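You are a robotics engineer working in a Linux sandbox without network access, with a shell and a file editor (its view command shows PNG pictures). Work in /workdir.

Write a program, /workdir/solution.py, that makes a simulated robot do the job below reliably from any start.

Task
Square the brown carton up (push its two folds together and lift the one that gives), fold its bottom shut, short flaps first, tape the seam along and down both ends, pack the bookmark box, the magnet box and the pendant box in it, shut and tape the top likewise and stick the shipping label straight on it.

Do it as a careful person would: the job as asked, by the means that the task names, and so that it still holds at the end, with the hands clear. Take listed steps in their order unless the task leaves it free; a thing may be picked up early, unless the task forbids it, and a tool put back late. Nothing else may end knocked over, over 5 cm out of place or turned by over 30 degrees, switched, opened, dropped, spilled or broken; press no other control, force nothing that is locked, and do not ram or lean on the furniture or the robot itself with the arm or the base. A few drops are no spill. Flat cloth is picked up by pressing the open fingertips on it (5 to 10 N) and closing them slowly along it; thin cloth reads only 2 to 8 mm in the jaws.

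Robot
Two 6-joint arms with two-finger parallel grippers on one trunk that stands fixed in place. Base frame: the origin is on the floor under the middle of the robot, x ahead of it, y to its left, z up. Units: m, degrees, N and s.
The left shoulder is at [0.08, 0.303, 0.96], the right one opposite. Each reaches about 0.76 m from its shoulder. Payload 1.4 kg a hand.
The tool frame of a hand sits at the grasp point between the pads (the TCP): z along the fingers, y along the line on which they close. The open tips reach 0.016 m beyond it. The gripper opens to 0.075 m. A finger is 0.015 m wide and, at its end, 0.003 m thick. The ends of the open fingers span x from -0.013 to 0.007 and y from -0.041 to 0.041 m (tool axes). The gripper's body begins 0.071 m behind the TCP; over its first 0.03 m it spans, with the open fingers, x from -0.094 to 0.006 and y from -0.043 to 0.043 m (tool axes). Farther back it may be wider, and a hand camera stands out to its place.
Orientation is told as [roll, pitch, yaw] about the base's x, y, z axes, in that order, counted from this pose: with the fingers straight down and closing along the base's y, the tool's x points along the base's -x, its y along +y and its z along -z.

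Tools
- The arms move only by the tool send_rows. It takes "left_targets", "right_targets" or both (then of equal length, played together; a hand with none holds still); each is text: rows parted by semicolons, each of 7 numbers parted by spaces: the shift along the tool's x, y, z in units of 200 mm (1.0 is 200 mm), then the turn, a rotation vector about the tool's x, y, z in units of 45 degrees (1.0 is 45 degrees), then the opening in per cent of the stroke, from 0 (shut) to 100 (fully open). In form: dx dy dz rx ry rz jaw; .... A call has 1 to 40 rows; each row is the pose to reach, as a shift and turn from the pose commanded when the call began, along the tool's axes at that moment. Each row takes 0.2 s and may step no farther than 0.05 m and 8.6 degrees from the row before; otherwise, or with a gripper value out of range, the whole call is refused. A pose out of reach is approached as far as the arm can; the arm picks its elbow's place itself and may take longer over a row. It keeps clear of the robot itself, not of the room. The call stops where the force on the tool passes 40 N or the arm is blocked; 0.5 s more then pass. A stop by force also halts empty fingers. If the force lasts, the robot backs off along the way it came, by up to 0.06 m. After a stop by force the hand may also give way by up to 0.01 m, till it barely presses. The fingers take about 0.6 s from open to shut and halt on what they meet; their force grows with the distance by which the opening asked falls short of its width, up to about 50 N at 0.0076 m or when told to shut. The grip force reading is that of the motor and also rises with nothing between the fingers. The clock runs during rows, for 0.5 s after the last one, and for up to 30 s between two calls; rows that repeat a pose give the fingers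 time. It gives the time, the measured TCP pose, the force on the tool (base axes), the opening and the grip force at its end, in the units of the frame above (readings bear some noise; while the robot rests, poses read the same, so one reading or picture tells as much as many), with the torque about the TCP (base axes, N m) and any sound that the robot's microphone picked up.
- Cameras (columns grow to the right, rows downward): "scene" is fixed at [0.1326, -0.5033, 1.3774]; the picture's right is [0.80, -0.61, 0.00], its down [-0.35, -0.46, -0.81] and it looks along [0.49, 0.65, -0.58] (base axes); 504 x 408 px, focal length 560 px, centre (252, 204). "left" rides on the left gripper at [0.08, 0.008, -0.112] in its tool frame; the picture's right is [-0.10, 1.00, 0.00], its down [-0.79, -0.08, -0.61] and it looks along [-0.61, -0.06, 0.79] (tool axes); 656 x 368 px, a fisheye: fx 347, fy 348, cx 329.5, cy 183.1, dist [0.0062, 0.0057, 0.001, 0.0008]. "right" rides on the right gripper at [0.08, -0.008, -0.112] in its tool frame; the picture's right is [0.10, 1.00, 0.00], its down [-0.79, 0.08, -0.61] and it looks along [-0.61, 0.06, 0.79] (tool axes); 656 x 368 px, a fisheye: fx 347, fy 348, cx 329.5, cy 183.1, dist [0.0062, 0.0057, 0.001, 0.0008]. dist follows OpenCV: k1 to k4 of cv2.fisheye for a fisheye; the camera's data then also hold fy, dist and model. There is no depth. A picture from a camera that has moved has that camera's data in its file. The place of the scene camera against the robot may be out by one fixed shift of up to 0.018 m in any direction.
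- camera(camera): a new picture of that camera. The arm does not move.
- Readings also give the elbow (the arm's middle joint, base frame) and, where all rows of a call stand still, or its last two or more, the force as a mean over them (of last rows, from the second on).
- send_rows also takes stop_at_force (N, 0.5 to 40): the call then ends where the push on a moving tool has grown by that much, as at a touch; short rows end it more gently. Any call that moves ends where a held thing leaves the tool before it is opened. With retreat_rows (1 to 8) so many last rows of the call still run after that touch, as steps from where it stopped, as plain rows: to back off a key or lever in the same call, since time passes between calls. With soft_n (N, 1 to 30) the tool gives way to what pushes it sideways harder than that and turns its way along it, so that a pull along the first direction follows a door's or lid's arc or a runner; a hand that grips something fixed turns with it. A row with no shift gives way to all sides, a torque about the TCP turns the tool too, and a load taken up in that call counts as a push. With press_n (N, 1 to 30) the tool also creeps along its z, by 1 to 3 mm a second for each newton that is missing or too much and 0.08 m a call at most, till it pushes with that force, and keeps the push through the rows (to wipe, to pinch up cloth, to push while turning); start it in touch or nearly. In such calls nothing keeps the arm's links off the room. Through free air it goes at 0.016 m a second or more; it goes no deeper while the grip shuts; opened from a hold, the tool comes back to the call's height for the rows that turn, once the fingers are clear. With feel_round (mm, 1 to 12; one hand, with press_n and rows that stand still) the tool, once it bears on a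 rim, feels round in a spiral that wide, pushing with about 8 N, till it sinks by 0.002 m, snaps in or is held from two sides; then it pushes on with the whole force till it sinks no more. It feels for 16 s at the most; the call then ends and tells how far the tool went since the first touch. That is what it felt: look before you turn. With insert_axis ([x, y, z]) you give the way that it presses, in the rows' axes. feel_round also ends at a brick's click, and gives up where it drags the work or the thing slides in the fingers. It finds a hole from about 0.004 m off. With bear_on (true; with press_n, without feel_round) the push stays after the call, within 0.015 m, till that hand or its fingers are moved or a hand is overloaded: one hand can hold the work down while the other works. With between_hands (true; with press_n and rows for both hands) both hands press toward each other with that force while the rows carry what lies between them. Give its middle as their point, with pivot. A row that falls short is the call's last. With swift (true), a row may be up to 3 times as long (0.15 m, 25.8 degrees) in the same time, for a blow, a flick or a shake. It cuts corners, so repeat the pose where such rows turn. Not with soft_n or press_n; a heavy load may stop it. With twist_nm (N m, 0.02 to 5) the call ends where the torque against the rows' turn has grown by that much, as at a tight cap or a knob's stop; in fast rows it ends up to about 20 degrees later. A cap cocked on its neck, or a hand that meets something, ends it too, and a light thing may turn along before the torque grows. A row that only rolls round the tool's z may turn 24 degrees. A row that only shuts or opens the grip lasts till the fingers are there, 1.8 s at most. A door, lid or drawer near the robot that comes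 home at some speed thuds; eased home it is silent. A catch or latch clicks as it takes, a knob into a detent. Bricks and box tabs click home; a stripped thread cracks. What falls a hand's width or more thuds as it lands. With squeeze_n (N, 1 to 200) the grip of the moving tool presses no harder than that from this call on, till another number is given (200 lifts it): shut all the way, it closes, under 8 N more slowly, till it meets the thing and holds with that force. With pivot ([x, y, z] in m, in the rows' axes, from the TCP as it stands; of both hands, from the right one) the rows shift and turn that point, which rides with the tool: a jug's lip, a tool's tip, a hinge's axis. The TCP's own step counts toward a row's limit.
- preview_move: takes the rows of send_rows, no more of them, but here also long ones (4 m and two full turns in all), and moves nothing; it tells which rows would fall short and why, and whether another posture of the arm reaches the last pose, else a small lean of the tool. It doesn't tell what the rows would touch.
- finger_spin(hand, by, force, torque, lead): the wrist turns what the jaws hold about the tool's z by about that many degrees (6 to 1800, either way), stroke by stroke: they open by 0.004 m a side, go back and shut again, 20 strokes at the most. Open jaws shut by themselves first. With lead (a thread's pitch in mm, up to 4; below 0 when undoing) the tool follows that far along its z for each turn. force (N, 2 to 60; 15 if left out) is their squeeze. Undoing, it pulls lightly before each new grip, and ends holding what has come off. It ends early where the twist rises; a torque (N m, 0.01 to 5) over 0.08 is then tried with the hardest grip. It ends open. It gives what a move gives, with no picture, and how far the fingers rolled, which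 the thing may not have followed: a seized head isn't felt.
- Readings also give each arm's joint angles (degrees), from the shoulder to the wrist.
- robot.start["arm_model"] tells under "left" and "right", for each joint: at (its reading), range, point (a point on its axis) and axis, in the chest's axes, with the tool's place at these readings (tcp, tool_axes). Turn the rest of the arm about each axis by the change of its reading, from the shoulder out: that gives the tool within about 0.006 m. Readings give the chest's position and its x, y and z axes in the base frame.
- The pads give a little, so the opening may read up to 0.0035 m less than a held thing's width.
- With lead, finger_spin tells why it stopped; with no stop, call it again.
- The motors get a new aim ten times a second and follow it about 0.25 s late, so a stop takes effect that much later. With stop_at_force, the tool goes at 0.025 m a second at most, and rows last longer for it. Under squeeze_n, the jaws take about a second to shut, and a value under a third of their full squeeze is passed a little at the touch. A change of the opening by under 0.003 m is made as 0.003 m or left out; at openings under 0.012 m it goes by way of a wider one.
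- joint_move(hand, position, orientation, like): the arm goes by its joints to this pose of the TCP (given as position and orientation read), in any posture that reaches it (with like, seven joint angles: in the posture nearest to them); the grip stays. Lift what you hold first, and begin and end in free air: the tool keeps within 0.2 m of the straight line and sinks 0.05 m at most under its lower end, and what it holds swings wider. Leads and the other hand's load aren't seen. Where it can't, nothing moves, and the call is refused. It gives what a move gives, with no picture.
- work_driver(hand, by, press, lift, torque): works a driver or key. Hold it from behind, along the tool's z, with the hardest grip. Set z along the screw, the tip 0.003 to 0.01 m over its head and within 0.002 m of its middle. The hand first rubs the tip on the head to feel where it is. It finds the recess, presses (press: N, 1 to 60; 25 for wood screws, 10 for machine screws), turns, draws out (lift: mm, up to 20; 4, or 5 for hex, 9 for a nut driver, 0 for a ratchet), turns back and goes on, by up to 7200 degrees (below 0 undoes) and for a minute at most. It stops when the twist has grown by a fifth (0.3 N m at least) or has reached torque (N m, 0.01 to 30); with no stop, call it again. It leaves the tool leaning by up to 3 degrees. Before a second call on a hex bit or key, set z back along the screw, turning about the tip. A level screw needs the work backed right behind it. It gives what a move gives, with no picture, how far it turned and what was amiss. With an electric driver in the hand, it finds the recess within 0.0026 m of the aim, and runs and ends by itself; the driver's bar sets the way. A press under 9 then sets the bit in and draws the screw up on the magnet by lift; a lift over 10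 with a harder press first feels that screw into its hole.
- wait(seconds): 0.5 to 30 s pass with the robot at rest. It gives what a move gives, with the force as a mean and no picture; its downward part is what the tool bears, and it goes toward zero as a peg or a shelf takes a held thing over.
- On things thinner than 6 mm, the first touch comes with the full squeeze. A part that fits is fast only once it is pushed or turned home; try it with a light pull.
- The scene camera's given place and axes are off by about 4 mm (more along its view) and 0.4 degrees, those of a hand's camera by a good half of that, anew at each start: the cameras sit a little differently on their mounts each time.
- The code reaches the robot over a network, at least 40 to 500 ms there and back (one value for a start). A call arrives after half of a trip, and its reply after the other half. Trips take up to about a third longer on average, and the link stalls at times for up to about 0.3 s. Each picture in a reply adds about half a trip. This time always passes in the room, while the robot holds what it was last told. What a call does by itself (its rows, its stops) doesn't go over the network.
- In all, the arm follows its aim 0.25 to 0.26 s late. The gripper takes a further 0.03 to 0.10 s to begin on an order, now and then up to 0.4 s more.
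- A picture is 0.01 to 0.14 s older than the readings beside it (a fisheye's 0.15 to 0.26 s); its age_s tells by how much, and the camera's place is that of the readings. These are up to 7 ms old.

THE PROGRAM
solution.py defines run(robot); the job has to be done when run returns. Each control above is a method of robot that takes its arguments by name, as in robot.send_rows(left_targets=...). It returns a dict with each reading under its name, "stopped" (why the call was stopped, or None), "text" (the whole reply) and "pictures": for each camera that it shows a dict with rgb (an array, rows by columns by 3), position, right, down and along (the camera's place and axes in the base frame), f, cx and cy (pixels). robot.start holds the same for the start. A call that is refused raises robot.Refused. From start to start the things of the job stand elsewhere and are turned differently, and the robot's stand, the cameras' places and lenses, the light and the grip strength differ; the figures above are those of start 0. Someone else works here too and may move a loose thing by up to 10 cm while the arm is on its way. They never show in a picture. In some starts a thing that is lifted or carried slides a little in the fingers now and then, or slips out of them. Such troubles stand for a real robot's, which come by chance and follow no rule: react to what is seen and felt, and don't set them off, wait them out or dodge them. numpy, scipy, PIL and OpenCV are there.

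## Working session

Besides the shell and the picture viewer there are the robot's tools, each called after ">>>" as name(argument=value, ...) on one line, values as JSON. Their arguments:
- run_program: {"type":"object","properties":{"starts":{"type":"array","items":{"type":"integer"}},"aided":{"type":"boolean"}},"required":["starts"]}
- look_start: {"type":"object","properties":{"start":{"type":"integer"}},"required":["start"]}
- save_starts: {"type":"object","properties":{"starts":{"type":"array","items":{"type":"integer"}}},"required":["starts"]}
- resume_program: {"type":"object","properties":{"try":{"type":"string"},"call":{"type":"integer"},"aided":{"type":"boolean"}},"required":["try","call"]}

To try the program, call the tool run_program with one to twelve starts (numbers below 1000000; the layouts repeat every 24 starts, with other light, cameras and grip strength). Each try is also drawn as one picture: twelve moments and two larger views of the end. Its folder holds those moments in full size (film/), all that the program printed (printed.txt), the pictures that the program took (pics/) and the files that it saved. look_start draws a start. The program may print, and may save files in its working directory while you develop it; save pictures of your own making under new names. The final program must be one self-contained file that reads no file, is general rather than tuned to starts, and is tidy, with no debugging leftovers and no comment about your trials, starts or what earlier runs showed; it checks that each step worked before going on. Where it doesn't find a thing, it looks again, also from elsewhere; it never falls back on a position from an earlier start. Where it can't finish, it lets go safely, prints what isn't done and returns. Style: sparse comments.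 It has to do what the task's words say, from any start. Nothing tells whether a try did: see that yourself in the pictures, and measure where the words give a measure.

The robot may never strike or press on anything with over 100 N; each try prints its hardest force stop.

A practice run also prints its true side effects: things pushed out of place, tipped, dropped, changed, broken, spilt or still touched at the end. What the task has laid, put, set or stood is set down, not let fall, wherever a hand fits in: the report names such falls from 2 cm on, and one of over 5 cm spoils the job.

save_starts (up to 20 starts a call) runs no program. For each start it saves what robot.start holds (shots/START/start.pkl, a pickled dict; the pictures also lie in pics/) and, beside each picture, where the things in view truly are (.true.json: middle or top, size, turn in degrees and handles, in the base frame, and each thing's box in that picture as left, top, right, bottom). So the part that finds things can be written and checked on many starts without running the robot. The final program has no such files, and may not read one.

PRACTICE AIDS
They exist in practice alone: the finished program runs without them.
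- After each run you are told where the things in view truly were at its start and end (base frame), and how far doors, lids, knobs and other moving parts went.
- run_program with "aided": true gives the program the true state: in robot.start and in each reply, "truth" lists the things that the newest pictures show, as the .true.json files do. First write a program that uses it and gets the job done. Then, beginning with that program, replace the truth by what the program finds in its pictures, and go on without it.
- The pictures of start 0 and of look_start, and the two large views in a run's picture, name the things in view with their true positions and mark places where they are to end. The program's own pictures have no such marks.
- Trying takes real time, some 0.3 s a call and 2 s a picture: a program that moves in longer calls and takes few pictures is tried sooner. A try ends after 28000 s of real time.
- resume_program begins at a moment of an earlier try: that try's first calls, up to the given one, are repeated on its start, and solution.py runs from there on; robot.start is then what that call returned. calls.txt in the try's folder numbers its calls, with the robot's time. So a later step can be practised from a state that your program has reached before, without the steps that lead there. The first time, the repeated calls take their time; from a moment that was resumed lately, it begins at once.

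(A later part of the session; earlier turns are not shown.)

```bash
cd /workdir && cat src/a_base.py src/b_arm.py src/c_cam.py
```

```text
import math

import cv2
import numpy as np
from scipy.optimize import least_squares
from scipy.spatial.transform import Rotation

TABLE = 0.74
EX, EY, EZ = np.eye(3)
DOWN = np.diag([-1.0, 1.0, -1.0])
STROKE = 0.075
HANDS = ("left", "right")


class Failed(Exception):
    pass


# ---------------------------------------------------------------- geometry

def vec(*a):
    return np.array(a, float)


def unit(v):
    v = np.asarray(v, float)
    return v / np.linalg.norm(v)


def norm(v):
    return float(np.linalg.norm(v))


def wrap(deg, period=360.0):
    return (deg + period / 2) % period - period / 2


def sin(deg):
    return math.sin(math.radians(deg))


def cos(deg):
    return math.cos(math.radians(deg))


def heading(v):
    return math.degrees(math.atan2(v[1], v[0]))


def expm(w):
    return cv2.Rodrigues(np.asarray(w, float))[0]


def logm(R):
    return Rotation.from_matrix(R).as_rotvec()


def rot(axis, deg):
    return expm(unit(axis) * math.radians(deg))


def pose(p=(0, 0, 0), R=None):
    T = np.eye(4)
    T[:3, 3] = p
    if R is not None:
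        T[:3, :3] = R
    return T


def flat_pose(x, y, yaw, z=TABLE):
    return pose((x, y, z), rot(EZ, yaw))


def inv(T):
    return pose(-T[:3, :3].T @ T[:3, 3], T[:3, :3].T)


def apply(T, p):
    return np.asarray(p, float) @ T[:3, :3].T + T[:3, 3]


def shifted(T, d):
    return pose(T[:3, 3] + d, T[:3, :3])


def turned(T, point, axis, deg):
    R = rot(axis, deg)
    return pose(point + R @ (T[:3, 3] - point), R @ T[:3, :3])


def blend(A, B, s):
    w = logm(A[:3, :3].T @ B[:3, :3])
    return pose(A[:3, 3] + s * (B[:3, 3] - A[:3, 3]), A[:3, :3] @ expm(s * w))


def gap(A, B):
    c = (np.trace(A[:3, :3].T @ B[:3, :3]) - 1) / 2
    return norm(A[:3, 3] - B[:3, 3]), math.degrees(math.acos(min(1.0, max(-1.0, c))))


def aim(z, x):
    """Tool axes with the fingers along z and the camera's side toward x."""
    z = unit(z)
    x = unit(np.asarray(x, float) - np.dot(x, z) * z)
    return np.column_stack([x, np.cross(z, x), z])


def from_rpy(rpy):
    return Rotation.from_euler("xyz", rpy, degrees=True).as_matrix() @ DOWN


def to_rpy(R):
    return Rotation.from_matrix(R @ DOWN).as_euler("xyz", degrees=True)
# ---------------------------------------------------------------- arm kinematics

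MIRROR = {"left": -1.0, "right": 1.0}
LOW = vec(-148, -88, 2, -88, 2, -118)
HIGH = vec(173, 118, 175, 88, 178, 118)
SHOULDER_Z = 0.96
UPPER, FORE, WRIST = 0.264, math.hypot(0.245, 0.06), 0.074
FORE_BEND = math.atan2(0.245, 0.06)
WRIST_TO_TCP = vec(0.044, 0, 0.1663)
STIFFNESS = vec(300, 300, 300, 13.6, 13.6, 12)


def solve_arm(hand, T):
    """Joint angles for a tool pose and how far (degrees) they stay from the nearest limit."""
    s = MIRROR[hand]
    R = T[:3, :3]
    w = T[:3, 3] - R @ WRIST_TO_TCP - (0.06, -0.3 * s, SHOULDER_Z)
    a1 = math.atan2(w[1], w[0])
    c, n = math.cos(a1), math.sin(a1)
    M = np.array([[c, n, 0], [-n, c, 0], [0, 0, 1]]) @ R @ DOWN
    pitch = math.atan2(M[0, 2], M[2, 2])
    a5 = math.asin(max(-1.0, min(1.0, M[1, 2])))
    a6 = -math.atan2(M[1, 0], M[1, 1])
    r = math.hypot(w[0], w[1]) - 0.02 + WRIST * math.sin(pitch)
    z = w[2] + WRIST * math.cos(pitch)
    d = math.hypot(r, z)
    over = max(0.0, d - (UPPER + FORE - 1e-4))
    d = max(d - over, 0.03)
    inner = math.acos((UPPER ** 2 + d * d - FORE ** 2) / (2 * UPPER * d))
    bend = math.acos((d * d - UPPER ** 2 - FORE ** 2) / (2 * UPPER * FORE))
    a2 = math.atan2(r, z) - inner
    a3 = bend - FORE_BEND
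    q = np.degrees([s * a1, a2, a3, pitch - a2 - a3, s * a5, s * a6]) + (0, 0, 90, 90, 90, 0)
    q[3] = wrap(q[3])
    room = min((q - LOW).min(), (HIGH - q).min(), math.degrees(bend) - 15 - over * 500)
    return q, float(room)


def arm_frames(hand, q):
    """Poses of the upper arm, the forearm, the wrist's first link and the tool."""
    s = MIRROR[hand]
    R = rot(EZ, s * q[0])
    upper = pose(vec(0.06, -0.3 * s, SHOULDER_Z) + R @ (0.02, 0, 0), R @ rot(EY, q[1]))
    fore = upper @ pose((0, 0, UPPER), rot(EY, q[2] - 90))
    wrist = fore @ pose((0.245, 0, 0.06), rot(EY, q[3] - 90))
    R = rot(EX, -s * (q[4] - 90)) @ rot(EZ, -s * q[5]) @ DOWN
    return upper, fore, wrist, wrist @ pose(R @ WRIST_TO_TCP - (0, 0, WRIST), R)


def room(hand, *poses):
    return min(solve_arm(hand, T)[1] for T in poses)


def within_reach(hand, T):
    q, spare = solve_arm(hand, T)
    if spare >= 1:
        return T
    q = np.clip(q, LOW + 1, HIGH - 1)
    q[2] = max(q[2], 105 - math.degrees(FORE_BEND))
    return arm_frames(hand, q)[-1]


def jacobian(hand, q):
    """Columns: TCP shift (m) and turn (rad) for one radian of each joint."""
    T = arm_frames(hand, q)[-1]
    J = np.zeros((6, 6))
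    for i in range(6):
        U = arm_frames(hand, q + 0.01 * np.eye(6)[i])[-1]
        J[:, i] = np.r_[U[:3, 3] - T[:3, 3], logm(U[:3, :3] @ T[:3, :3].T)] / math.radians(0.01)
    return J


def levers(hand, q):
    """The lever (m) of the hand's weight about each joint, counted from a middle posture."""
    upper, fore, wrist, T = arm_frames(hand, q)
    knuckle = apply(wrist, (0, 0, -WRIST))
    axes = vec(EZ, upper[:3, 1], fore[:3, 1], wrist[:3, 1], -MIRROR[hand] * wrist[:3, 0], MIRROR[hand] * T[:3, 2])
    arms = apply(T, (-0.035, 0, -0.11)) - vec(knuckle, upper[:3, 3], fore[:3, 3], wrist[:3, 3], knuckle, knuckle)
    return axes[:, 1] * arms[:, 0] - axes[:, 0] * arms[:, 1] - (0, 0.35, 0.25, 0.05, 0, 0)


def pushing(hand, T, *loads):
    """The pose to ask for so that the soft arm stays at T while it exerts each (force, point)."""
    wrench = np.zeros(6)
    for load in loads:
        force, point = load if isinstance(load, tuple) else (load, T[:3, 3])
        wrench += np.r_[force, np.cross(point - T[:3, 3], force)]
    q = solve_arm(hand, T)[0]
    give = np.degrees(jacobian(hand, q).T @ wrench / STIFFNESS)
    return arm_frames(hand, q + give)[-1] @ inv(arm_frames(hand, q)[-1]) @ T
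# ---------------------------------------------------------------- cameras

HUES = {"brown": (-60, 17, 0.3), "floor": (-29, 11, 0.4), "red": (-5, 14, 0.65), "tape": (-58, 12, 0.75),
        "yellow": (-78, 11, 0.9), "purple": (52, 22, 0.45), "teal": (180, 25, 0.45)}


def sample(image, uv, outside=0.0):
    uv = np.asarray(uv, np.float32)
    flat = uv.reshape(len(uv), -1, 2)
    return cv2.remap(image, flat, None, cv2.INTER_LINEAR, borderValue=outside).reshape(uv.shape[:-1])


class View:
    """One picture with its lens and its camera's pose (x right, y down, z along)."""

    def __init__(self, data, cast=None):
        self.rgb = np.ascontiguousarray(data["rgb"], dtype=np.uint8)
        U, _, V = np.linalg.svd(np.column_stack([data["right"], data["down"], data["along"]]))
        self.T = pose(data["position"], U @ V)
        self.f = vec(data["f"], data.get("fy", data["f"]))
        self.c = vec(data["cx"], data["cy"])
        self.fisheye = data.get("model") == "fisheye"
        self.dist = np.asarray(data.get("dist", np.zeros(4)), float)
        self.hidden = np.zeros(self.rgb.shape[:2], np.float32)
        self.balance(cast)

    def balance(self, cast):
        """Hue, saturation and brightness, counted from the picture's greys."""
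        self.smooth = cv2.GaussianBlur(self.rgb.astype(np.float32), (0, 0), 0.8)
        logs = np.log(self.smooth + 8)
        tint, light = logs[..., ::2] - logs[..., 1:2], logs.mean(-1)
        some = tint[::4, ::4].reshape(-1, 2)
        self.cast = np.median(some, 0) if cast is None else cast
        for radius in (0.15, 0.1, 0.1):
            near = np.linalg.norm(some - self.cast, axis=1) < radius
            if near.sum() > 200:
                self.cast = np.median(some[near], 0)
        tint = tint - self.cast
        self.hue = np.degrees(np.arctan2(tint[..., 1], tint[..., 0]))
        self.saturation, self.light = np.hypot(tint[..., 0], tint[..., 1]), light

    def field(self, colour, close=0):
        """How much each pixel has of a colour, 0 to 1; close fills print of that many pixels."""
        if colour == "white":
            image = np.clip((self.light - np.percentile(self.light, 99)) / 1.2 + 1, 0, 1) * (self.saturation < 0.25)
        elif colour == "warm":
            image = self.smooth[..., 0] / math.exp(self.cast[0]) - self.smooth[..., 2] / math.exp(self.cast[1])
            image = image / max(20.0, np.percentile(image, 92))
        else:
            hue, width, full = HUES[colour]
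            image = np.clip((width - np.abs(wrap(self.hue - hue))) / 6 + 0.5, 0, 1) * np.minimum(self.saturation / full, 1)
        image = image.astype(np.float32)
        if close > 1:
            image = cv2.morphologyEx(image, cv2.MORPH_CLOSE, cv2.getStructuringElement(cv2.MORPH_ELLIPSE, (close | 1,) * 2))
        return image

    def hide_balls(self, balls):
        reach = np.linalg.norm(balls[:, :3] - self.T[:3, 3], axis=1)
        ahead = (balls[:, :3] - self.T[:3, 3]) @ self.T[:3, 2] > 0.02
        for uv, r in zip(self.project(balls[ahead, :3]), (self.f[0] * (balls[:, 3] + 0.008) / reach)[ahead]):
            cv2.circle(self.hidden, tuple(int(c) for c in uv), int(min(r * 1.15, 400)), 1.0, -1)

    def hide_hull(self, points):
        points = np.asarray(points)
        dense = np.vstack([points] + [(points + p) / 2 for p in points])
        hull = cv2.convexHull(np.clip(self.project(dense), -2000, 2000).astype(np.int32))
        cv2.fillConvexPoly(self.hidden, hull, 1.0)
        cv2.polylines(self.hidden, [hull], True, 1.0, 12)

    def bend(self, t):
        k, t2 = self.dist, t * t
        return t * (1 + t2 * (k[0] + t2 * (k[1] + t2 * (k[2] + t2 * k[3]))))

    def project(self, P, T=None):
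        T = self.T if T is None else T
        Q = (np.asarray(P, float) - T[:3, 3]) @ T[:3, :3]
        if self.fisheye:
            r = np.maximum(np.hypot(Q[..., 0], Q[..., 1]), 1e-9)
            scale = self.bend(np.minimum(np.arctan2(r, Q[..., 2]), 1.6)) / r
        else:
            scale = 1 / np.maximum(Q[..., 2], 1e-3)
        return Q[..., :2] * scale[..., None] * self.f + self.c
```

```bash
cd /workdir && cat src/d_rig.py src/e_space.py
```

```text
# ---------------------------------------------------------------- motion

class Rig:
    """Both arms, moved by absolute poses."""

    def __init__(self, robot):
        self.robot = robot
        self.cmd, self.asked, self.at, self.read, self.cast = {}, {}, {}, {}, {}
        self.offset = {h: np.zeros((2, 6)) for h in HANDS}
        self.mount = {c: np.eye(4) for c in HANDS + ("scene",)}
        self.held, self.heard = dict.fromkeys(HANDS, 0.0), ""
        self.take(robot.start)
        self.resync(*HANDS)
        self.jaw = {h: self.opening(h) for h in HANDS}

    def resync(self, *hands):
        for h in hands:
            self.cmd[h], self.asked[h] = self.at[h].copy(), self.read[h].copy()

    def corrected(self, hand, T, sign=1.0):
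        """The true pose for a read one, or (sign -1) the pose to ask for."""
        q = solve_arm(hand, T)[0]
        fixed, sag = self.offset[hand]
        return arm_frames(hand, q + sign * (fixed + sag * levers(hand, q)))[-1] @ inv(arm_frames(hand, q)[-1]) @ T

    def recount(self):
        self.cmd = {h: self.corrected(h, self.asked[h]) for h in HANDS}
        self.take(self.last)

    def take(self, reply):
        if "left_position" in reply:
            self.last = reply
            self.heard += str(reply.get("heard") or "")
            for h in HANDS:
                self.read[h] = pose(reply[h + "_position"], from_rpy(reply[h + "_orientation"]))
                self.at[h] = self.corrected(h, self.read[h])
        return reply

    def opening(self, hand):
        return float(self.last[hand + "_opening"])

    def slipped(self, hand):
        return self.opening(hand) < self.held[hand] - 0.005

    def force(self, hand):
        return np.array(self.last[hand + "_force"], float)

    def joints(self, hand):
        return np.delete(np.array(self.last[hand + "_joint angles"], float), 2)

    def look(self, camera, data=None):
        if data is None:
            data = self.robot.camera(camera=camera)["pictures"][camera]
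        view = View(data, self.cast.get(camera))
        self.cast.setdefault(camera, view.cast)
        view.name, view.given, view.read = camera, view.T.copy(), self.read.get(camera)
        if camera in HANDS:
            for part in hand_hulls(self.opening(camera)):
                view.hide_hull(apply(view.read, part))
        self.repose(view)
        for h in HANDS:
            if h != camera:
                view.hide_balls(arm_balls(h, self.at[h], self.opening(h)))
                view.hide_hull(apply(self.at[h], np.vstack(hand_hulls(self.opening(h)))))
        return view

    def repose(self, view):
        view.T = view.given @ self.mount[view.name]
        if view.name in HANDS:
            view.T = self.corrected(view.name, view.read) @ inv(view.read) @ view.T

    def wait(self, seconds):
        self.take(self.robot.wait(seconds=seconds))

    def play(self, tracks, **options):
        """Send per-hand lists of (pose, opening), one entry a row."""
        n = max(len(t) for t in tracks.values())
        tracks = {h: list(t) + [t[-1]] * (n - len(t)) for h, t in tracks.items()}
        size = math.ceil(n / math.ceil(n / 40))
        for first in range(0, n, size):
            args, ends = {}, {}
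            for h, track in tracks.items():
                rows, back = [], inv(self.asked[h])
                for T, jaw in track[first:first + size]:
                    ask = self.corrected(h, T, -1)
                    if room(h, ask) < 0: print("OUT OF REACH", h, solve_arm(h, ask))  # DEBUG
                    ask = within_reach(h, ask)
                    D = back @ ask
                    row = [*D[:3, 3] / 0.2, *np.degrees(logm(D[:3, :3])) / 45, np.clip(jaw / STROKE * 100, 0, 100)]
                    rows.append(" ".join(f"{v:.5f}" for v in row))
                args[h + "_targets"], ends[h] = "; ".join(rows), (T, ask, jaw)
            reply = self.take(self.robot.send_rows(**args, **options))
            for h, end in ends.items():
                self.cmd[h], self.asked[h], self.jaw[h] = end
            if reply["stopped"]:
                self.resync(*HANDS)
                return reply["stopped"]
            short = [h for h in HANDS if f"{h} hand out of reach" in reply["text"]]
            if short:
                self.resync(*short)
                return "out of reach"
        return None

    def move(self, speed=0.12, turn=35.0, hold=0, jaw=None, options=None, **paths):
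        """Lead hands through lists of poses; lists of equal length are kept in step."""
        paths = {h: [self.cmd[h]] + (p if isinstance(p, list) else [p]) for h, p in paths.items()}
        legs = max(len(p) for p in paths.values())
        paths = {h: p + [p[-1]] * (legs - len(p)) for h, p in paths.items()}
        cost = [0.0]
        for i in range(1, legs):
            gaps = np.array([gap(p[i - 1], p[i]) for p in paths.values()])
            cost.append(cost[-1] + max(1e-6, (gaps / (min(speed * 0.2, 0.045), min(turn * 0.2, 8.0))).max()))
        n = max(1, math.ceil(cost[-1]))
        marks = np.interp(np.arange(1, n + 1) * cost[-1] / n, cost, np.arange(legs))
        tracks = {}
        for h, p in paths.items():
            want = jaw.get(h, self.jaw[h]) if isinstance(jaw, dict) else self.jaw[h] if jaw is None else jaw
            tracks[h] = []
            for m in marks:
                i = min(int(m), legs - 2)
                tracks[h].append((blend(p[i], p[i + 1], m - i), want))
            tracks[h] += [tracks[h][-1]] * hold
        return self.play(tracks, **(options or {}))

    def grip(self, hand, width, squeeze=None):
        options = {} if squeeze is None else {"squeeze_n": squeeze}
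        self.play({hand: [(self.cmd[hand], width)] * (3 if squeeze is None else 7)}, **options)
        self.held[hand] = self.opening(hand) if width == 0 else 0.0
        return self.opening(hand)
# ---------------------------------------------------------------- clearance

class Block:
    """An obstacle: a box with its pose and half sizes."""

    def __init__(self, T, half):
        self.T, self.half = T, np.asarray(half, float)

    def distance(self, points):
        d = np.abs((points - self.T[:3, 3]) @ self.T[:3, :3]) - self.half
        return np.linalg.norm(np.maximum(d, 0), axis=-1) + np.minimum(d.max(-1), 0)


def chain(a, b, n):
    return np.linspace(np.asarray(a, float), np.asarray(b, float), n)


def hand_balls(jaw):
    """Balls (x, y, z, radius) in tool axes that cover the hand behind its fingertips."""
    parts = [chain((-0.044, 0, -0.1, 0.03), (-0.044, 0, -0.17, 0.036), 4),
             chain((0, 0, -0.135, 0.008), (0.08, 0, -0.112, 0.018), 4)]
    for s in (-1, 1):
        inner, outer = s * (jaw / 2 + 0.003), s * (jaw / 2 + 0.017)
        parts += [chain((0.004, inner, -0.005, 0.005), (0.003, outer, -0.058, 0.006), 4),
                  chain((-0.028, inner, -0.005, 0.004), (-0.048, inner, -0.027, 0.004), 2),
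                  chain((-0.074, inner, -0.039, 0.004), (-0.102, inner, -0.05, 0.004), 2),
                  chain((-0.025, outer, -0.058, 0.006), (-0.1, outer, -0.058, 0.006), 4),
                  chain((-0.002, s * 0.037, -0.077, 0.009), (-0.088, s * 0.037, -0.077, 0.009), 5)]
    return np.vstack(parts)


def hand_hulls(jaw):
    """Corners of the two fingers and of the hand's body, in tool axes."""
    finger = vec((0.008, 0, 0.016), (-0.013, 0, 0.016), (0.008, 0.003, 0.016), (0.008, 0.022, -0.053),
                 (0.008, 0, -0.06), (-0.105, 0, -0.047), (-0.1, 0.022, -0.055)) + (0, jaw / 2, 0)
    body = [(x, y, z) for x in (-0.105, 0.008) for y in (-0.048, 0.048) for z in (-0.068, -0.1)]
    return finger, finger * (1, -1, 1), np.array(body)


def placed(T, balls):
    return np.column_stack([apply(T, balls[:, :3]), balls[:, 3]])


LINK_BALLS = (chain((0, 0, 0.05, 0.048), (0, 0, UPPER, 0.05), 5),
              np.vstack([chain((0, 0, 0.055, 0.048), (0.245, 0, 0.06, 0.042), 6)]),
              chain((0, 0, -0.07, 0.04), (0.06, 0, -0.07, 0.038), 3))


def arm_balls(hand, T, jaw):
    links = arm_frames(hand, solve_arm(hand, T)[0])
    return np.vstack([placed(T, hand_balls(jaw))] + [placed(L, b) for L, b in zip(links, LINK_BALLS)])


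def clearance(balls, blocks):
    gaps = [balls[:, 2] - TABLE] + [b.distance(balls[:, :3]) for b in blocks]
    return float((np.min(gaps, 0) - balls[:, 3]).min())


def apart(a, b):
    d = np.linalg.norm(a[:, None, :3] - b[None, :, :3], axis=-1)
    return float((d - a[:, None, 3] - b[None, :, 3]).min())


def other(hand):
    return HANDS[hand == "left"]


def joint_line(hand, qa, qb, step=4.0):
    n = max(1, math.ceil(np.abs(qb - qa).max() / step))
    return [arm_frames(hand, qa + (qb - qa) * i / n)[-1] for i in range(1, n + 1)]


def free_way(hand, start, goal, blocks, partner, load, jaw, margin=0.02):
    """Poses from start to goal that keep clear of the blocks and the other arm."""
    def gap_at(T):
        balls = np.vstack([arm_balls(hand, T, jaw), placed(T, tip_balls(jaw) if load is None else load)])
        return min(clearance(balls, blocks), apart(balls, partner) - 0.01)

    ends = [(T[:3, 3], gap_at(T) - 0.002) for T in (start, goal)]
    tight = min(5.0, room(hand, start, goal) - 0.2)

    def slack(way, floor):
        worst = 1.0
        for T in way:
            need = min([margin] + [g + 0.3 * norm(T[:3, 3] - p) for p, g in ends])
            worst = min(worst, gap_at(T) - need, (room(hand, T) - tight) * 0.01)
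            if worst < floor:
                break
        return worst

    qa, qb = solve_arm(hand, start)[0], solve_arm(hand, goal)[0]
    lifts = [vec(0, -a, b, 0, 0, 0) for a, b in ((10, 0), (20, 0), (25, 15), (35, 0), (45, 20))]
    plans = [[]] + [via for d in lifts for via in ([(qa + qb) / 2 + d], [qa + d], [qb + d], [qa + d, qb + d])]
    dice = np.random.default_rng(0)
    for _ in range(150):
        plans.append([q + lifts[dice.integers(4)] + dice.normal(0, 18, 6) for q in (qa, qb)])
    best = (-1.0, None)
    for via in plans:
        stops = [qa] + [np.clip(q, LOW + 6, HIGH - 6) for q in via] + [qb]
        way = [T for a, b in zip(stops, stops[1:]) for T in joint_line(hand, a, b)]
        score = slack(way, best[0])
        if score > best[0]:
            best = (score, way)
        if score >= 0:
            break
    if best[0] < -0.6 * margin:
        raise Failed(f"no free way for the {hand} hand")
    return best[1][:-1] + [goal]


def tip_balls(jaw):
    return np.array([(-0.003, s * (jaw / 2 + 0.002), 0.008, 0.008) for s in (-1, 1)])
```

```bash
cd /workdir && cat src/f_fit.py src/g_things.py src/h_calib.py
```

```text
# ---------------------------------------------------------------- fitting shapes to pictures

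GRID = 0.004


def level_map(views, fields, z, low, high):
    """Mean of the fields over the views on the level z, and how many views see each cell."""
    xs, ys = np.arange(low[0], high[0], GRID), np.arange(low[1], high[1], GRID)
    cells = np.stack([*np.meshgrid(xs, ys), np.full((len(ys), len(xs)), z)], -1)
    total, seen = np.zeros((2,) + cells.shape[:2], np.float32)
    for view, field in zip(views, fields):
        uv = view.project(cells)
        free = sample(view.hidden, uv, 1.0) < 0.01
        total += free * sample(field, uv)
        seen += free
    return total / np.maximum(seen, 1), seen, cells


def search(views, colour, z, stencil, size, yaws, near=None, spread=0.0):
    """The flat pose at which stencil(x, y) (1 in, -1 out, else 0) best matches a colour, and its score."""
    if near is None:
        low, high = vec(-0.05, -0.95), vec(0.95, 0.7)
    else:
        low, high = near[:2] - spread - size, near[:2] + spread + size
    image, seen, cells = level_map(views, [v.field(colour, 5) for v in views], z, low, high)
    image = ((image - 0.4) * (seen > 0)).astype(np.float32)
    allowed = 1.0 if near is None else np.abs(cells[..., :2] - near[:2]).max(-1) <= spread
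    x, y = np.meshgrid(*[np.arange(-round(size / GRID), round(size / GRID) + 1) * GRID] * 2)
    best = (0.0, None)
    for yaw in yaws:
        kernel = stencil(x * cos(yaw) + y * sin(yaw), y * cos(yaw) - x * sin(yaw)).astype(np.float32)
        kernel /= np.where(kernel > 0, kernel[kernel > 0].sum(), -kernel[kernel < 0].sum())
        score = cv2.filter2D(image, -1, kernel, borderType=cv2.BORDER_CONSTANT) * allowed
        cell = np.unravel_index(score.argmax(), score.shape)
        if score[cell] > best[0]:
            best = (float(score[cell]), flat_pose(*cells[cell][:2], yaw))
    return best[1], best[0]


def rectangle(x, y, half, rim=0.016):
    beyond = np.maximum(np.abs(x) - half[0], np.abs(y) - half[1])
    return (beyond < 0) * 1.0 - ((beyond > 0.004) & (beyond < 0.004 + rim))


def strand(a, b, *normals, step=0.006):
    """Rows (point, tangent, normal, second normal) along an edge, short of its ends."""
    a, b = np.asarray(a, float), np.asarray(b, float)
    n = max(3, int(norm(b - a) / step))
    return np.hstack([chain(a, b, n + 2)[1:-1], np.tile(np.r_[unit(b - a), normals[0], normals[-1]], (n, 1))])


def cuboid(low, high, step=0.006):
    rows, axes = [], np.eye(3)
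    for k in range(3):
        i, j = (k + 1) % 3, (k + 2) % 3
        for si in (-1, 1):
            for sj in (-1, 1):
                a, b = np.array(low, float), np.array(high, float)
                a[i] = b[i] = high[i] if si > 0 else low[i]
                a[j] = b[j] = high[j] if sj > 0 else low[j]
                rows.append(strand(a, b, si * axes[i], sj * axes[j], step=step))
    return np.vstack(rows)


def circle(centre, radius):
    out = np.array([(cos(a), sin(a), 0) for a in range(0, 360, 8)])
    return np.hstack([centre + radius * out, np.cross(EZ, out), out, out])


def trace(view, field, edges, T, reach, eye=None, groove=False):
    """Seek the outline's edges along their normals. Returns points, their pixels and normals, and the number tried."""
    eye = view.T if eye is None else eye
    toward = apply(np.linalg.inv(T), eye[:3, 3]) - edges[:, :3]
    facing = (toward * edges[:, 6:9]).sum(1) * (toward * edges[:, 9:]).sum(1)
    edges = edges[(facing < 0) | (edges[:, 6:9] == edges[:, 9:]).all(1)]
    if not len(edges):
        return np.zeros((0, 3)), np.zeros((0, 2)), np.zeros((0, 2)), 0
    uv, along, out = (view.project(apply(T, edges[:, :3] + 0.001 * d), eye)
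                      for d in (0, edges[:, 3:6], edges[:, 6:9] + edges[:, 9:]))
    normal = (along - uv)[:, ::-1] * (1, -1)
    normal *= np.sign((normal * (out - uv)).sum(1, keepdims=True)) / (np.linalg.norm(normal, axis=1, keepdims=True) + 1e-9)
    steps = np.arange(-reach, reach + 0.01, 0.25)
    spots = uv[:, None] + steps[None, :, None] * normal[:, None]
    value = {d: sample(field, spots + d * normal[:, None]) for d in (-3, -1, 0, 1, 3)}
    if groove:
        fall = np.minimum(value[-3], value[3]) - value[0]
    else:
        fall = value[-1] - value[1] + 0.25 * (value[-3] - value[3])
    free = sum(sample(view.hidden, spots + d * normal[:, None], 1.0) for d in (-3, 3)) < 0.01
    fall = fall * free
    at = (fall * (1 - 0.25 * np.abs(steps) / max(reach, 12))).argmax(1)
    rows = np.arange(len(at))
    good = (fall[rows, at] > 0.25) & (at > 0) & (at < len(steps) - 1)
    return edges[good, :3], spots[rows, at][good], normal[good], int(free[:, len(steps) // 2].sum())


def misfit(view, marks, T, eye=None):
    return ((view.project(apply(T, marks[0]), eye) - marks[1]) * marks[2]).sum(1)


def refine(views, fields, edges, T, reaches=(14, 8, 4, 3)):
    """Slide and turn a pose on the table till its outline fits. Also gives the share of the outline that does."""
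    def moved(x):
        return T @ flat_pose(x[0] * 0.001, x[1] * 0.001, x[2], 0)

    x, errors, tried = np.zeros(3), np.zeros(0), 0
    for reach in reaches:
        marks = [trace(v, f, edges, moved(x), reach) for v, f in zip(views, fields)]
        fit = least_squares(lambda x: np.concatenate([misfit(v, m, moved(x)) for v, m in zip(views, marks)] + [x / 25]),
                            x, loss="cauchy", f_scale=max(1.0, reach / 4), max_nfev=25)
        x, errors, tried = fit.x, fit.fun[:-3], sum(m[3] for m in marks)
    return moved(x), float((np.abs(errors) < 2).sum() / max(tried, 25))
# ---------------------------------------------------------------- the things and how they are found

BOXES = {"bookmark": ("purple", vec(0.15, 0.045, 0.022)), "magnet": ("teal", vec(0.1, 0.052, 0.03)),
         "pendant": ("yellow", vec(0.054, 0.054, 0.034))}
LABEL_HALF, FEEDER_TOP = vec(0.057, 0.038), 0.075
HALF_L, HALF_W = 0.1135, 0.0785
FOLD_A, FOLD_B, FLAP_END = -0.11, 0.26, 0.126


def flat_edges():
    low, high = 0.0068, 0.0122
    rims = [strand((FOLD_B, -0.048, high), (FOLD_B, 0.048, high), EX), strand((FOLD_A, -0.048, low), (FOLD_A, 0.048, low), -EX)]
    slots = []
    for s in (-1, 1):
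        rims += [strand((FOLD_A, s * 0.1238, low), (0.04, s * 0.1238, high), s * EY),
                 strand((0.042, s * FLAP_END, high), (FOLD_B, s * FLAP_END, high), s * EY),
                 strand((0.258, s * 0.052, high), (0.258, s * 0.124, high), EX),
                 strand((-0.106, s * 0.052, low), (-0.106, s * 0.124, low), -EX)]
        slots.append(strand((0.04, s * 0.052, high), (0.04, s * 0.124, high), EX))
    return np.vstack(rims), np.vstack(slots)


FLAT_RIMS, FLAT_SLOTS = flat_edges()


def around(T, spread, step):
    return heading(T[:3, 0]) + np.arange(-spread, spread + 1, step)


def sharpest(views, point, count=3):
    """The views that see a point and its surroundings from nearest and steepest."""
    ring = point + np.array([(0, 0, 0)] + [(0.05 * cos(a), 0.05 * sin(a), 0) for a in range(0, 360, 45)])

    def merit(view):
        ray = view.T[:3, 3] - point
        return (1 - sample(view.hidden, view.project(ring), 1.0).mean()) ** 3 * ray[2] / norm(ray) ** 2

    return sorted(views, key=merit, reverse=True)[:count]


def pixels(view, T, length):
    return int(np.clip(view.f[0] * length / norm(view.T[:3, 3] - T[:3, 3]), 3, 31))


def spot_flat(views, near=None, spread=0.0):
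    middle = (FOLD_A + FOLD_B) / 2
    yaws = np.arange(-165, -15, 3) if near is None else around(near, 12, 2)
    T, score = search(views, "brown", TABLE + 0.01, lambda x, y: rectangle(x, y, (FOLD_B - middle, FLAP_END), 0.03),
                      0.26, yaws, None if near is None else apply(near, (middle, 0, 0)), spread)
    return T @ pose((-middle, 0, 0)) if score > 0.25 else None


def find_flat(views):
    T = spot_flat(views)
    if T is not None:
        T, share = refine(views, [v.field("warm") for v in views], FLAT_RIMS, T)
        return T if share > 0.45 else None


def find_box(views, name, near=None, spread=0.14, floor=0.0):
    colour, size = BOXES[name]
    T, score = search(views, colour, TABLE + floor + size[2] * 0.8, lambda x, y: rectangle(x, y, size / 2), size[0] / 2 + 0.04,
                      np.arange(0, 90 if size[0] == size[1] else 180, 6), near, spread)
    if score < 0.2:
        return None
    T = shifted(T, EZ * floor)
    views = sharpest(views, T[:3, 3])
    edges = cuboid(size * (-0.5, -0.5, 0), size * (0.5, 0.5, 1), 0.004)
    T, share = refine(views, [v.field(colour, pixels(v, T, 0.016)) for v in views], edges, T)
    return T if share > 0.4 else None


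def seen_at(view, name, point):
    """True if the box's colour shows round this point, else None."""
    around_it = point + np.stack([*np.meshgrid(*[np.linspace(-0.04, 0.04, 21)] * 2), np.zeros((21, 21))], -1)
    return sample(view.field(BOXES[name][0], 9), view.project(around_it)).mean() > 0.1 or None


HUB = vec(0.037, 0.0075, 0.055)
GUN_EDGES = np.vstack([circle(HUB, 0.038), cuboid((-0.152, -0.0285, 0.013), (-0.03, -0.0075, 0.045))])
GUN_EDGES = GUN_EDGES[GUN_EDGES[:, 0] != -0.03]


def find_gun(views, near=None, spread=0.14):
    def stencil(x, y):
        hub, handle = np.hypot(x - HUB[0], y - HUB[1]), rectangle(x + 0.09, y + 0.018, (0.06, 0.011))
        return np.where(hub < 0.062, (hub < 0.036) * 0.6 - (hub > 0.043), handle)

    T, score = search(views, "red", TABLE + 0.048, stencil, 0.18, np.arange(-180, 180, 5), near, spread)
    if score < 0.25:
        return None
    views = sharpest(views, T[:3, 3])
    T, share = refine(views, [v.field("red", 3) for v in views], GUN_EDGES, T)
    return T if share > 0.4 else None


def find_label(views, near=None, spread=0.14):
    """The label's pose on the table below it; x runs from its free end into the feeder."""
    def stencil(x, y):
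        shape = rectangle(x, y, LABEL_HALF, 0.014)
        return shape * ((shape > 0) | (x > -0.025))

    T, score = search(views, "white", TABLE + FEEDER_TOP, stencil, 0.095, np.arange(-100, 101, 5), near, spread)
    if score < 0.4:
        return None
    (a, b), z = LABEL_HALF, FEEDER_TOP
    edges = np.vstack([strand((-0.03, s * b, z), (a, s * b, z), s * EY, step=0.004) for s in (-1, 1)]
                      + [strand((a, -b, z), (a, b, z), EX, step=0.004)])
    views = sharpest(views, T[:3, 3] + EZ * z)
    T, share = refine(views, [v.field("white", pixels(v, T, 0.012)) for v in views], edges, T, (10, 6, 3))
    return T if share > 0.5 else None


def white_at(view, point, size=0.02):
    """True if label paper shows round this point, else None."""
    around_it = point + np.stack([*np.meshgrid(*[np.linspace(-size, size, 11)] * 2), np.zeros((11, 11))], -1)
    return sample(view.field("white", 13), view.project(around_it)).mean() > 0.5 or None


def label_in_hand(view, T):
    return True


def find_table_edge(views, flat):
    """A pose on the table's front edge with x pointing onto the table."""
    centre = apply(flat, (0.075, 0, 0))
    image, seen, cells = level_map(views, [v.field("floor") for v in views], TABLE, centre - 0.45, centre + 0.45)
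    points, floor = cells[seen > 0] - centre, image[seen > 0] > 0.4
    best = (0, None)
    for yaw in np.arange(-70, 71, 2.0):
        rows = np.round(points @ vec(cos(yaw), sin(yaw), 0) / GRID).astype(int) + 200
        count = np.bincount(rows, floor, 400)
        step = np.convolve(count, [-1] * 4 + [1] * 4, "same")
        if step.max() > best[0]:
            best = (step.max(), flat_pose(*centre[:2], yaw) @ pose(((step.argmax() - 200.5) * GRID, 0, 0)))
    return best[1] if best[0] > 60 else None


class Form:
    """A state of the opened carton: its outer corners, its tube's axis and where its walls lie on that."""

    def __init__(self, half_width, height, axis, walls):
        self.height, self.across, self.half = height, 3 - axis, vec(HALF_L, half_width, height / 2)
        self.hull = cuboid((-HALF_L, -half_width, 0), (HALF_L, half_width, height))
        on_walls = (self.hull[:, axis] > walls[0]) & (self.hull[:, axis] < walls[1])
        self.edges = self.hull[(self.hull[:, 3 + axis] == 0) | on_walls]

    def placed(self, T, x):
        """The frame after a shift (mm), a turn and a shear (degrees), and a lift (mm)."""
        shear = np.eye(4)
        shear[0, self.across], shear[self.across, self.across] = sin(x[3]), cos(x[3])
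        return T @ flat_pose(x[0] * 0.001, x[1] * 0.001, x[2], x[4] * 0.001) @ shear


TUBE, TALL = Form(FLAP_END, 2 * HALF_W, 1, (-0.05, 0.05)), Form(HALF_W, 2 * FLAP_END, 2, (0.076, 0.177))
UPTURNED, OPEN = Form(HALF_W, 0.179, 2, (0.076, 0.177)), Form(HALF_W, 0.179, 2, (0, 0.103))
SHUT = Form(HALF_W, 0.106, 2, (0, 0.106))


def find_carton(view, form, near):
    """The opened carton's pose, its shear in degrees and the share of its outline that fits."""
    field = view.field("brown", 5)
    weight = cv2.resize((field - 0.45) * (1 - view.hidden), None, fx=0.25, fy=0.25, interpolation=cv2.INTER_AREA)

    def overlap(x):
        mask = np.zeros_like(weight)
        points = np.clip(view.project(apply(form.placed(near, x), form.hull[::4, :3])), -500, 1200)
        cv2.fillConvexPoly(mask, cv2.convexHull((points * 4 - 6).astype(np.int32)), 1.0, shift=4)
        return float((mask * weight).sum()) - 0.5 * abs(x[3])

    x, best = np.zeros(5), overlap(np.zeros(5))
    for size in (4, 2, 1, 0.5):
        steps = [np.r_[s * size * d, 0] for s in (-1, 1) for d in np.vstack([np.diag([8, 8, 3, 3]), (-4, 0, 0, 3)])]
        while True:
            score, step = max(((overlap(x + d), d) for d in steps), key=lambda pair: pair[0])
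            if score <= best or abs(x[3] + step[3]) > 88:
                break
            x, best = x + step, score
    first = x
    for reach in (14, 8, 4, 3):
        marks = trace(view, field, form.edges, form.placed(near, x), reach)
        fit = least_squares(lambda x: np.r_[misfit(view, marks, form.placed(near, x)), (x - first) / (10, 10, 4, 3, 1.2)],
                            x, loss="cauchy", f_scale=max(1.0, reach / 4), max_nfev=25)
        x = fit.x
    print(f"      fit {view.name} {x.round(1)} {(np.abs(fit.fun[:-5]) < 2.5).sum()}/{marks[3]}")  # DEBUG
    return near @ flat_pose(x[0] * 0.001, x[1] * 0.001, x[2], 0), x[3], (np.abs(fit.fun[:-5]) < 2.5).sum() / max(marks[3], 70)
# ---------------------------------------------------------------- calibration on the flat carton

CAMERA = vec(0.08, 0, -0.112)


def looking(eye, target, down, raised=7.0):
    """The tool pose whose camera stands at eye and shows the target a little above the picture's middle."""
    R = aim(np.subtract(target, eye), -np.asarray(down, float)) @ rot(EY, 37.7 - raised)
    return pose(eye - R @ CAMERA, R)


def viewpoints(hand, target, distances, elevations, count, raised=7.0):
    dice = np.random.default_rng(1)
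    for _ in range(count):
        up, round_, roll = dice.uniform(*elevations), dice.uniform(0, 360), dice.uniform(0, 360)
        ray = vec(cos(up) * cos(round_), cos(up) * sin(round_), sin(up))
        T = looking(target + ray * dice.uniform(*distances), target, rot(ray, roll) @ np.cross(ray, EX + EY * 0.1), raised)
        if room(hand, T) > 10:
            yield T


def varied(hand, poses, count, start):
    """Poses that differ most in their joint angles, in a handy order."""
    Q = np.array([solve_arm(hand, T)[0] for T in poses])
    spread = Q / vec(12, 25, 25, 30, 25, 45)
    picks = [int(np.linalg.norm(spread - spread.mean(0), axis=1).argmin())]
    while len(picks) < min(count, len(poses)):
        picks.append(int(np.linalg.norm(spread[:, None] - spread[picks], axis=-1).min(1).argmax()))
    order, q = [], solve_arm(hand, start)[0]
    while picks:
        picks.sort(key=lambda i: -np.abs(Q[i] - q).max())
        order.append(picks.pop())
        q = Q[order[-1]]
    return [poses[i] for i in order]


def nudge(x):
    return pose(x[:3] * 0.001, expm(np.radians(x[3:])))


def flat_marks(view, flat, reach, eye=None):
    field = view.field("warm")
    found = [trace(view, field, edges, flat, reach, eye, edges is FLAT_SLOTS) for edges in (FLAT_RIMS, FLAT_SLOTS)]
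    return [np.vstack([f[i] for f in found]) for i in range(3)]


def match_flat(view, flat, first, reaches):
    """The carton's edges in a picture whose camera is not quite at the pose first."""
    x = np.zeros(6)
    for reach in reaches:
        marks = flat_marks(view, flat, reach, first @ nudge(x))
        fit = least_squares(lambda x: np.r_[misfit(view, marks, flat, first @ nudge(x)), x[:3] / 30, x[3:] / 10],
                            x, loss="cauchy", f_scale=max(0.7, reach / 6), max_nfev=25)
        x = fit.x
    good = np.abs(fit.fun[:-6]) < 1.2
    return [m[good] for m in marks] if good.sum() >= 60 else None


def adjust(rig, views, flat):
    """Fit the joints' offsets and sag, the cameras' seats and the carton's pose to all pictures."""
    seat = vec(2, 2, 2, 0.25, 0.25, 0.25)
    prior = np.r_[[1, 2, 2, 3, 3, 3, 0, 2, 2, 10, 10, 10] * 2, seat, seat, seat * (6, 6, 6, 2, 2, 2), 50, 50, 10]

    def adopt(x, views):
        x = x * prior
        rig.offset.update(left=x[:12].reshape(2, 6), right=x[12:24].reshape(2, 6))
        rig.mount.update(left=nudge(x[24:30]), right=nudge(x[30:36]), scene=nudge(x[36:42]))
        for view in views:
            rig.repose(view)
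        return flat @ flat_pose(x[42] * 0.001, x[43] * 0.001, x[44], 0)

    def errors(x):
        T = adopt(x, [view for view, _ in pairs])
        return [misfit(view, marks, T) for view, marks in pairs]

    x, T = np.zeros(len(prior)), flat
    for first in (True, False, False):
        pairs = []
        for view in views:
            rough = spot_flat([view], T, 0.07) if first else T
            marks = None if rough is None else match_flat(view, T, T @ inv(rough) @ view.T, (20, 12, 6, 3)[2 - 2 * first:])
            pairs += [] if marks is None else [(view, marks)]
        for loss, scale in (("soft_l1", 1.5), ("cauchy", 0.5))[1 - first:]:
            x = least_squares(lambda x: np.r_[np.concatenate([[]] + errors(x)) * 0.2, x], x, loss=loss, f_scale=scale, max_nfev=12).x
        fitting = [view.name for (view, _), e in zip(pairs, errors(x)) if np.sqrt(np.mean(e ** 2)) < 2.5]
        print("  calib", [round(float(np.sqrt(np.mean(e ** 2))), 1) for e in errors(x)])  # DEBUG
        T = adopt(x, views)
    rig.recount()
    return T, min(fitting.count(h) for h in HANDS) >= 5
```

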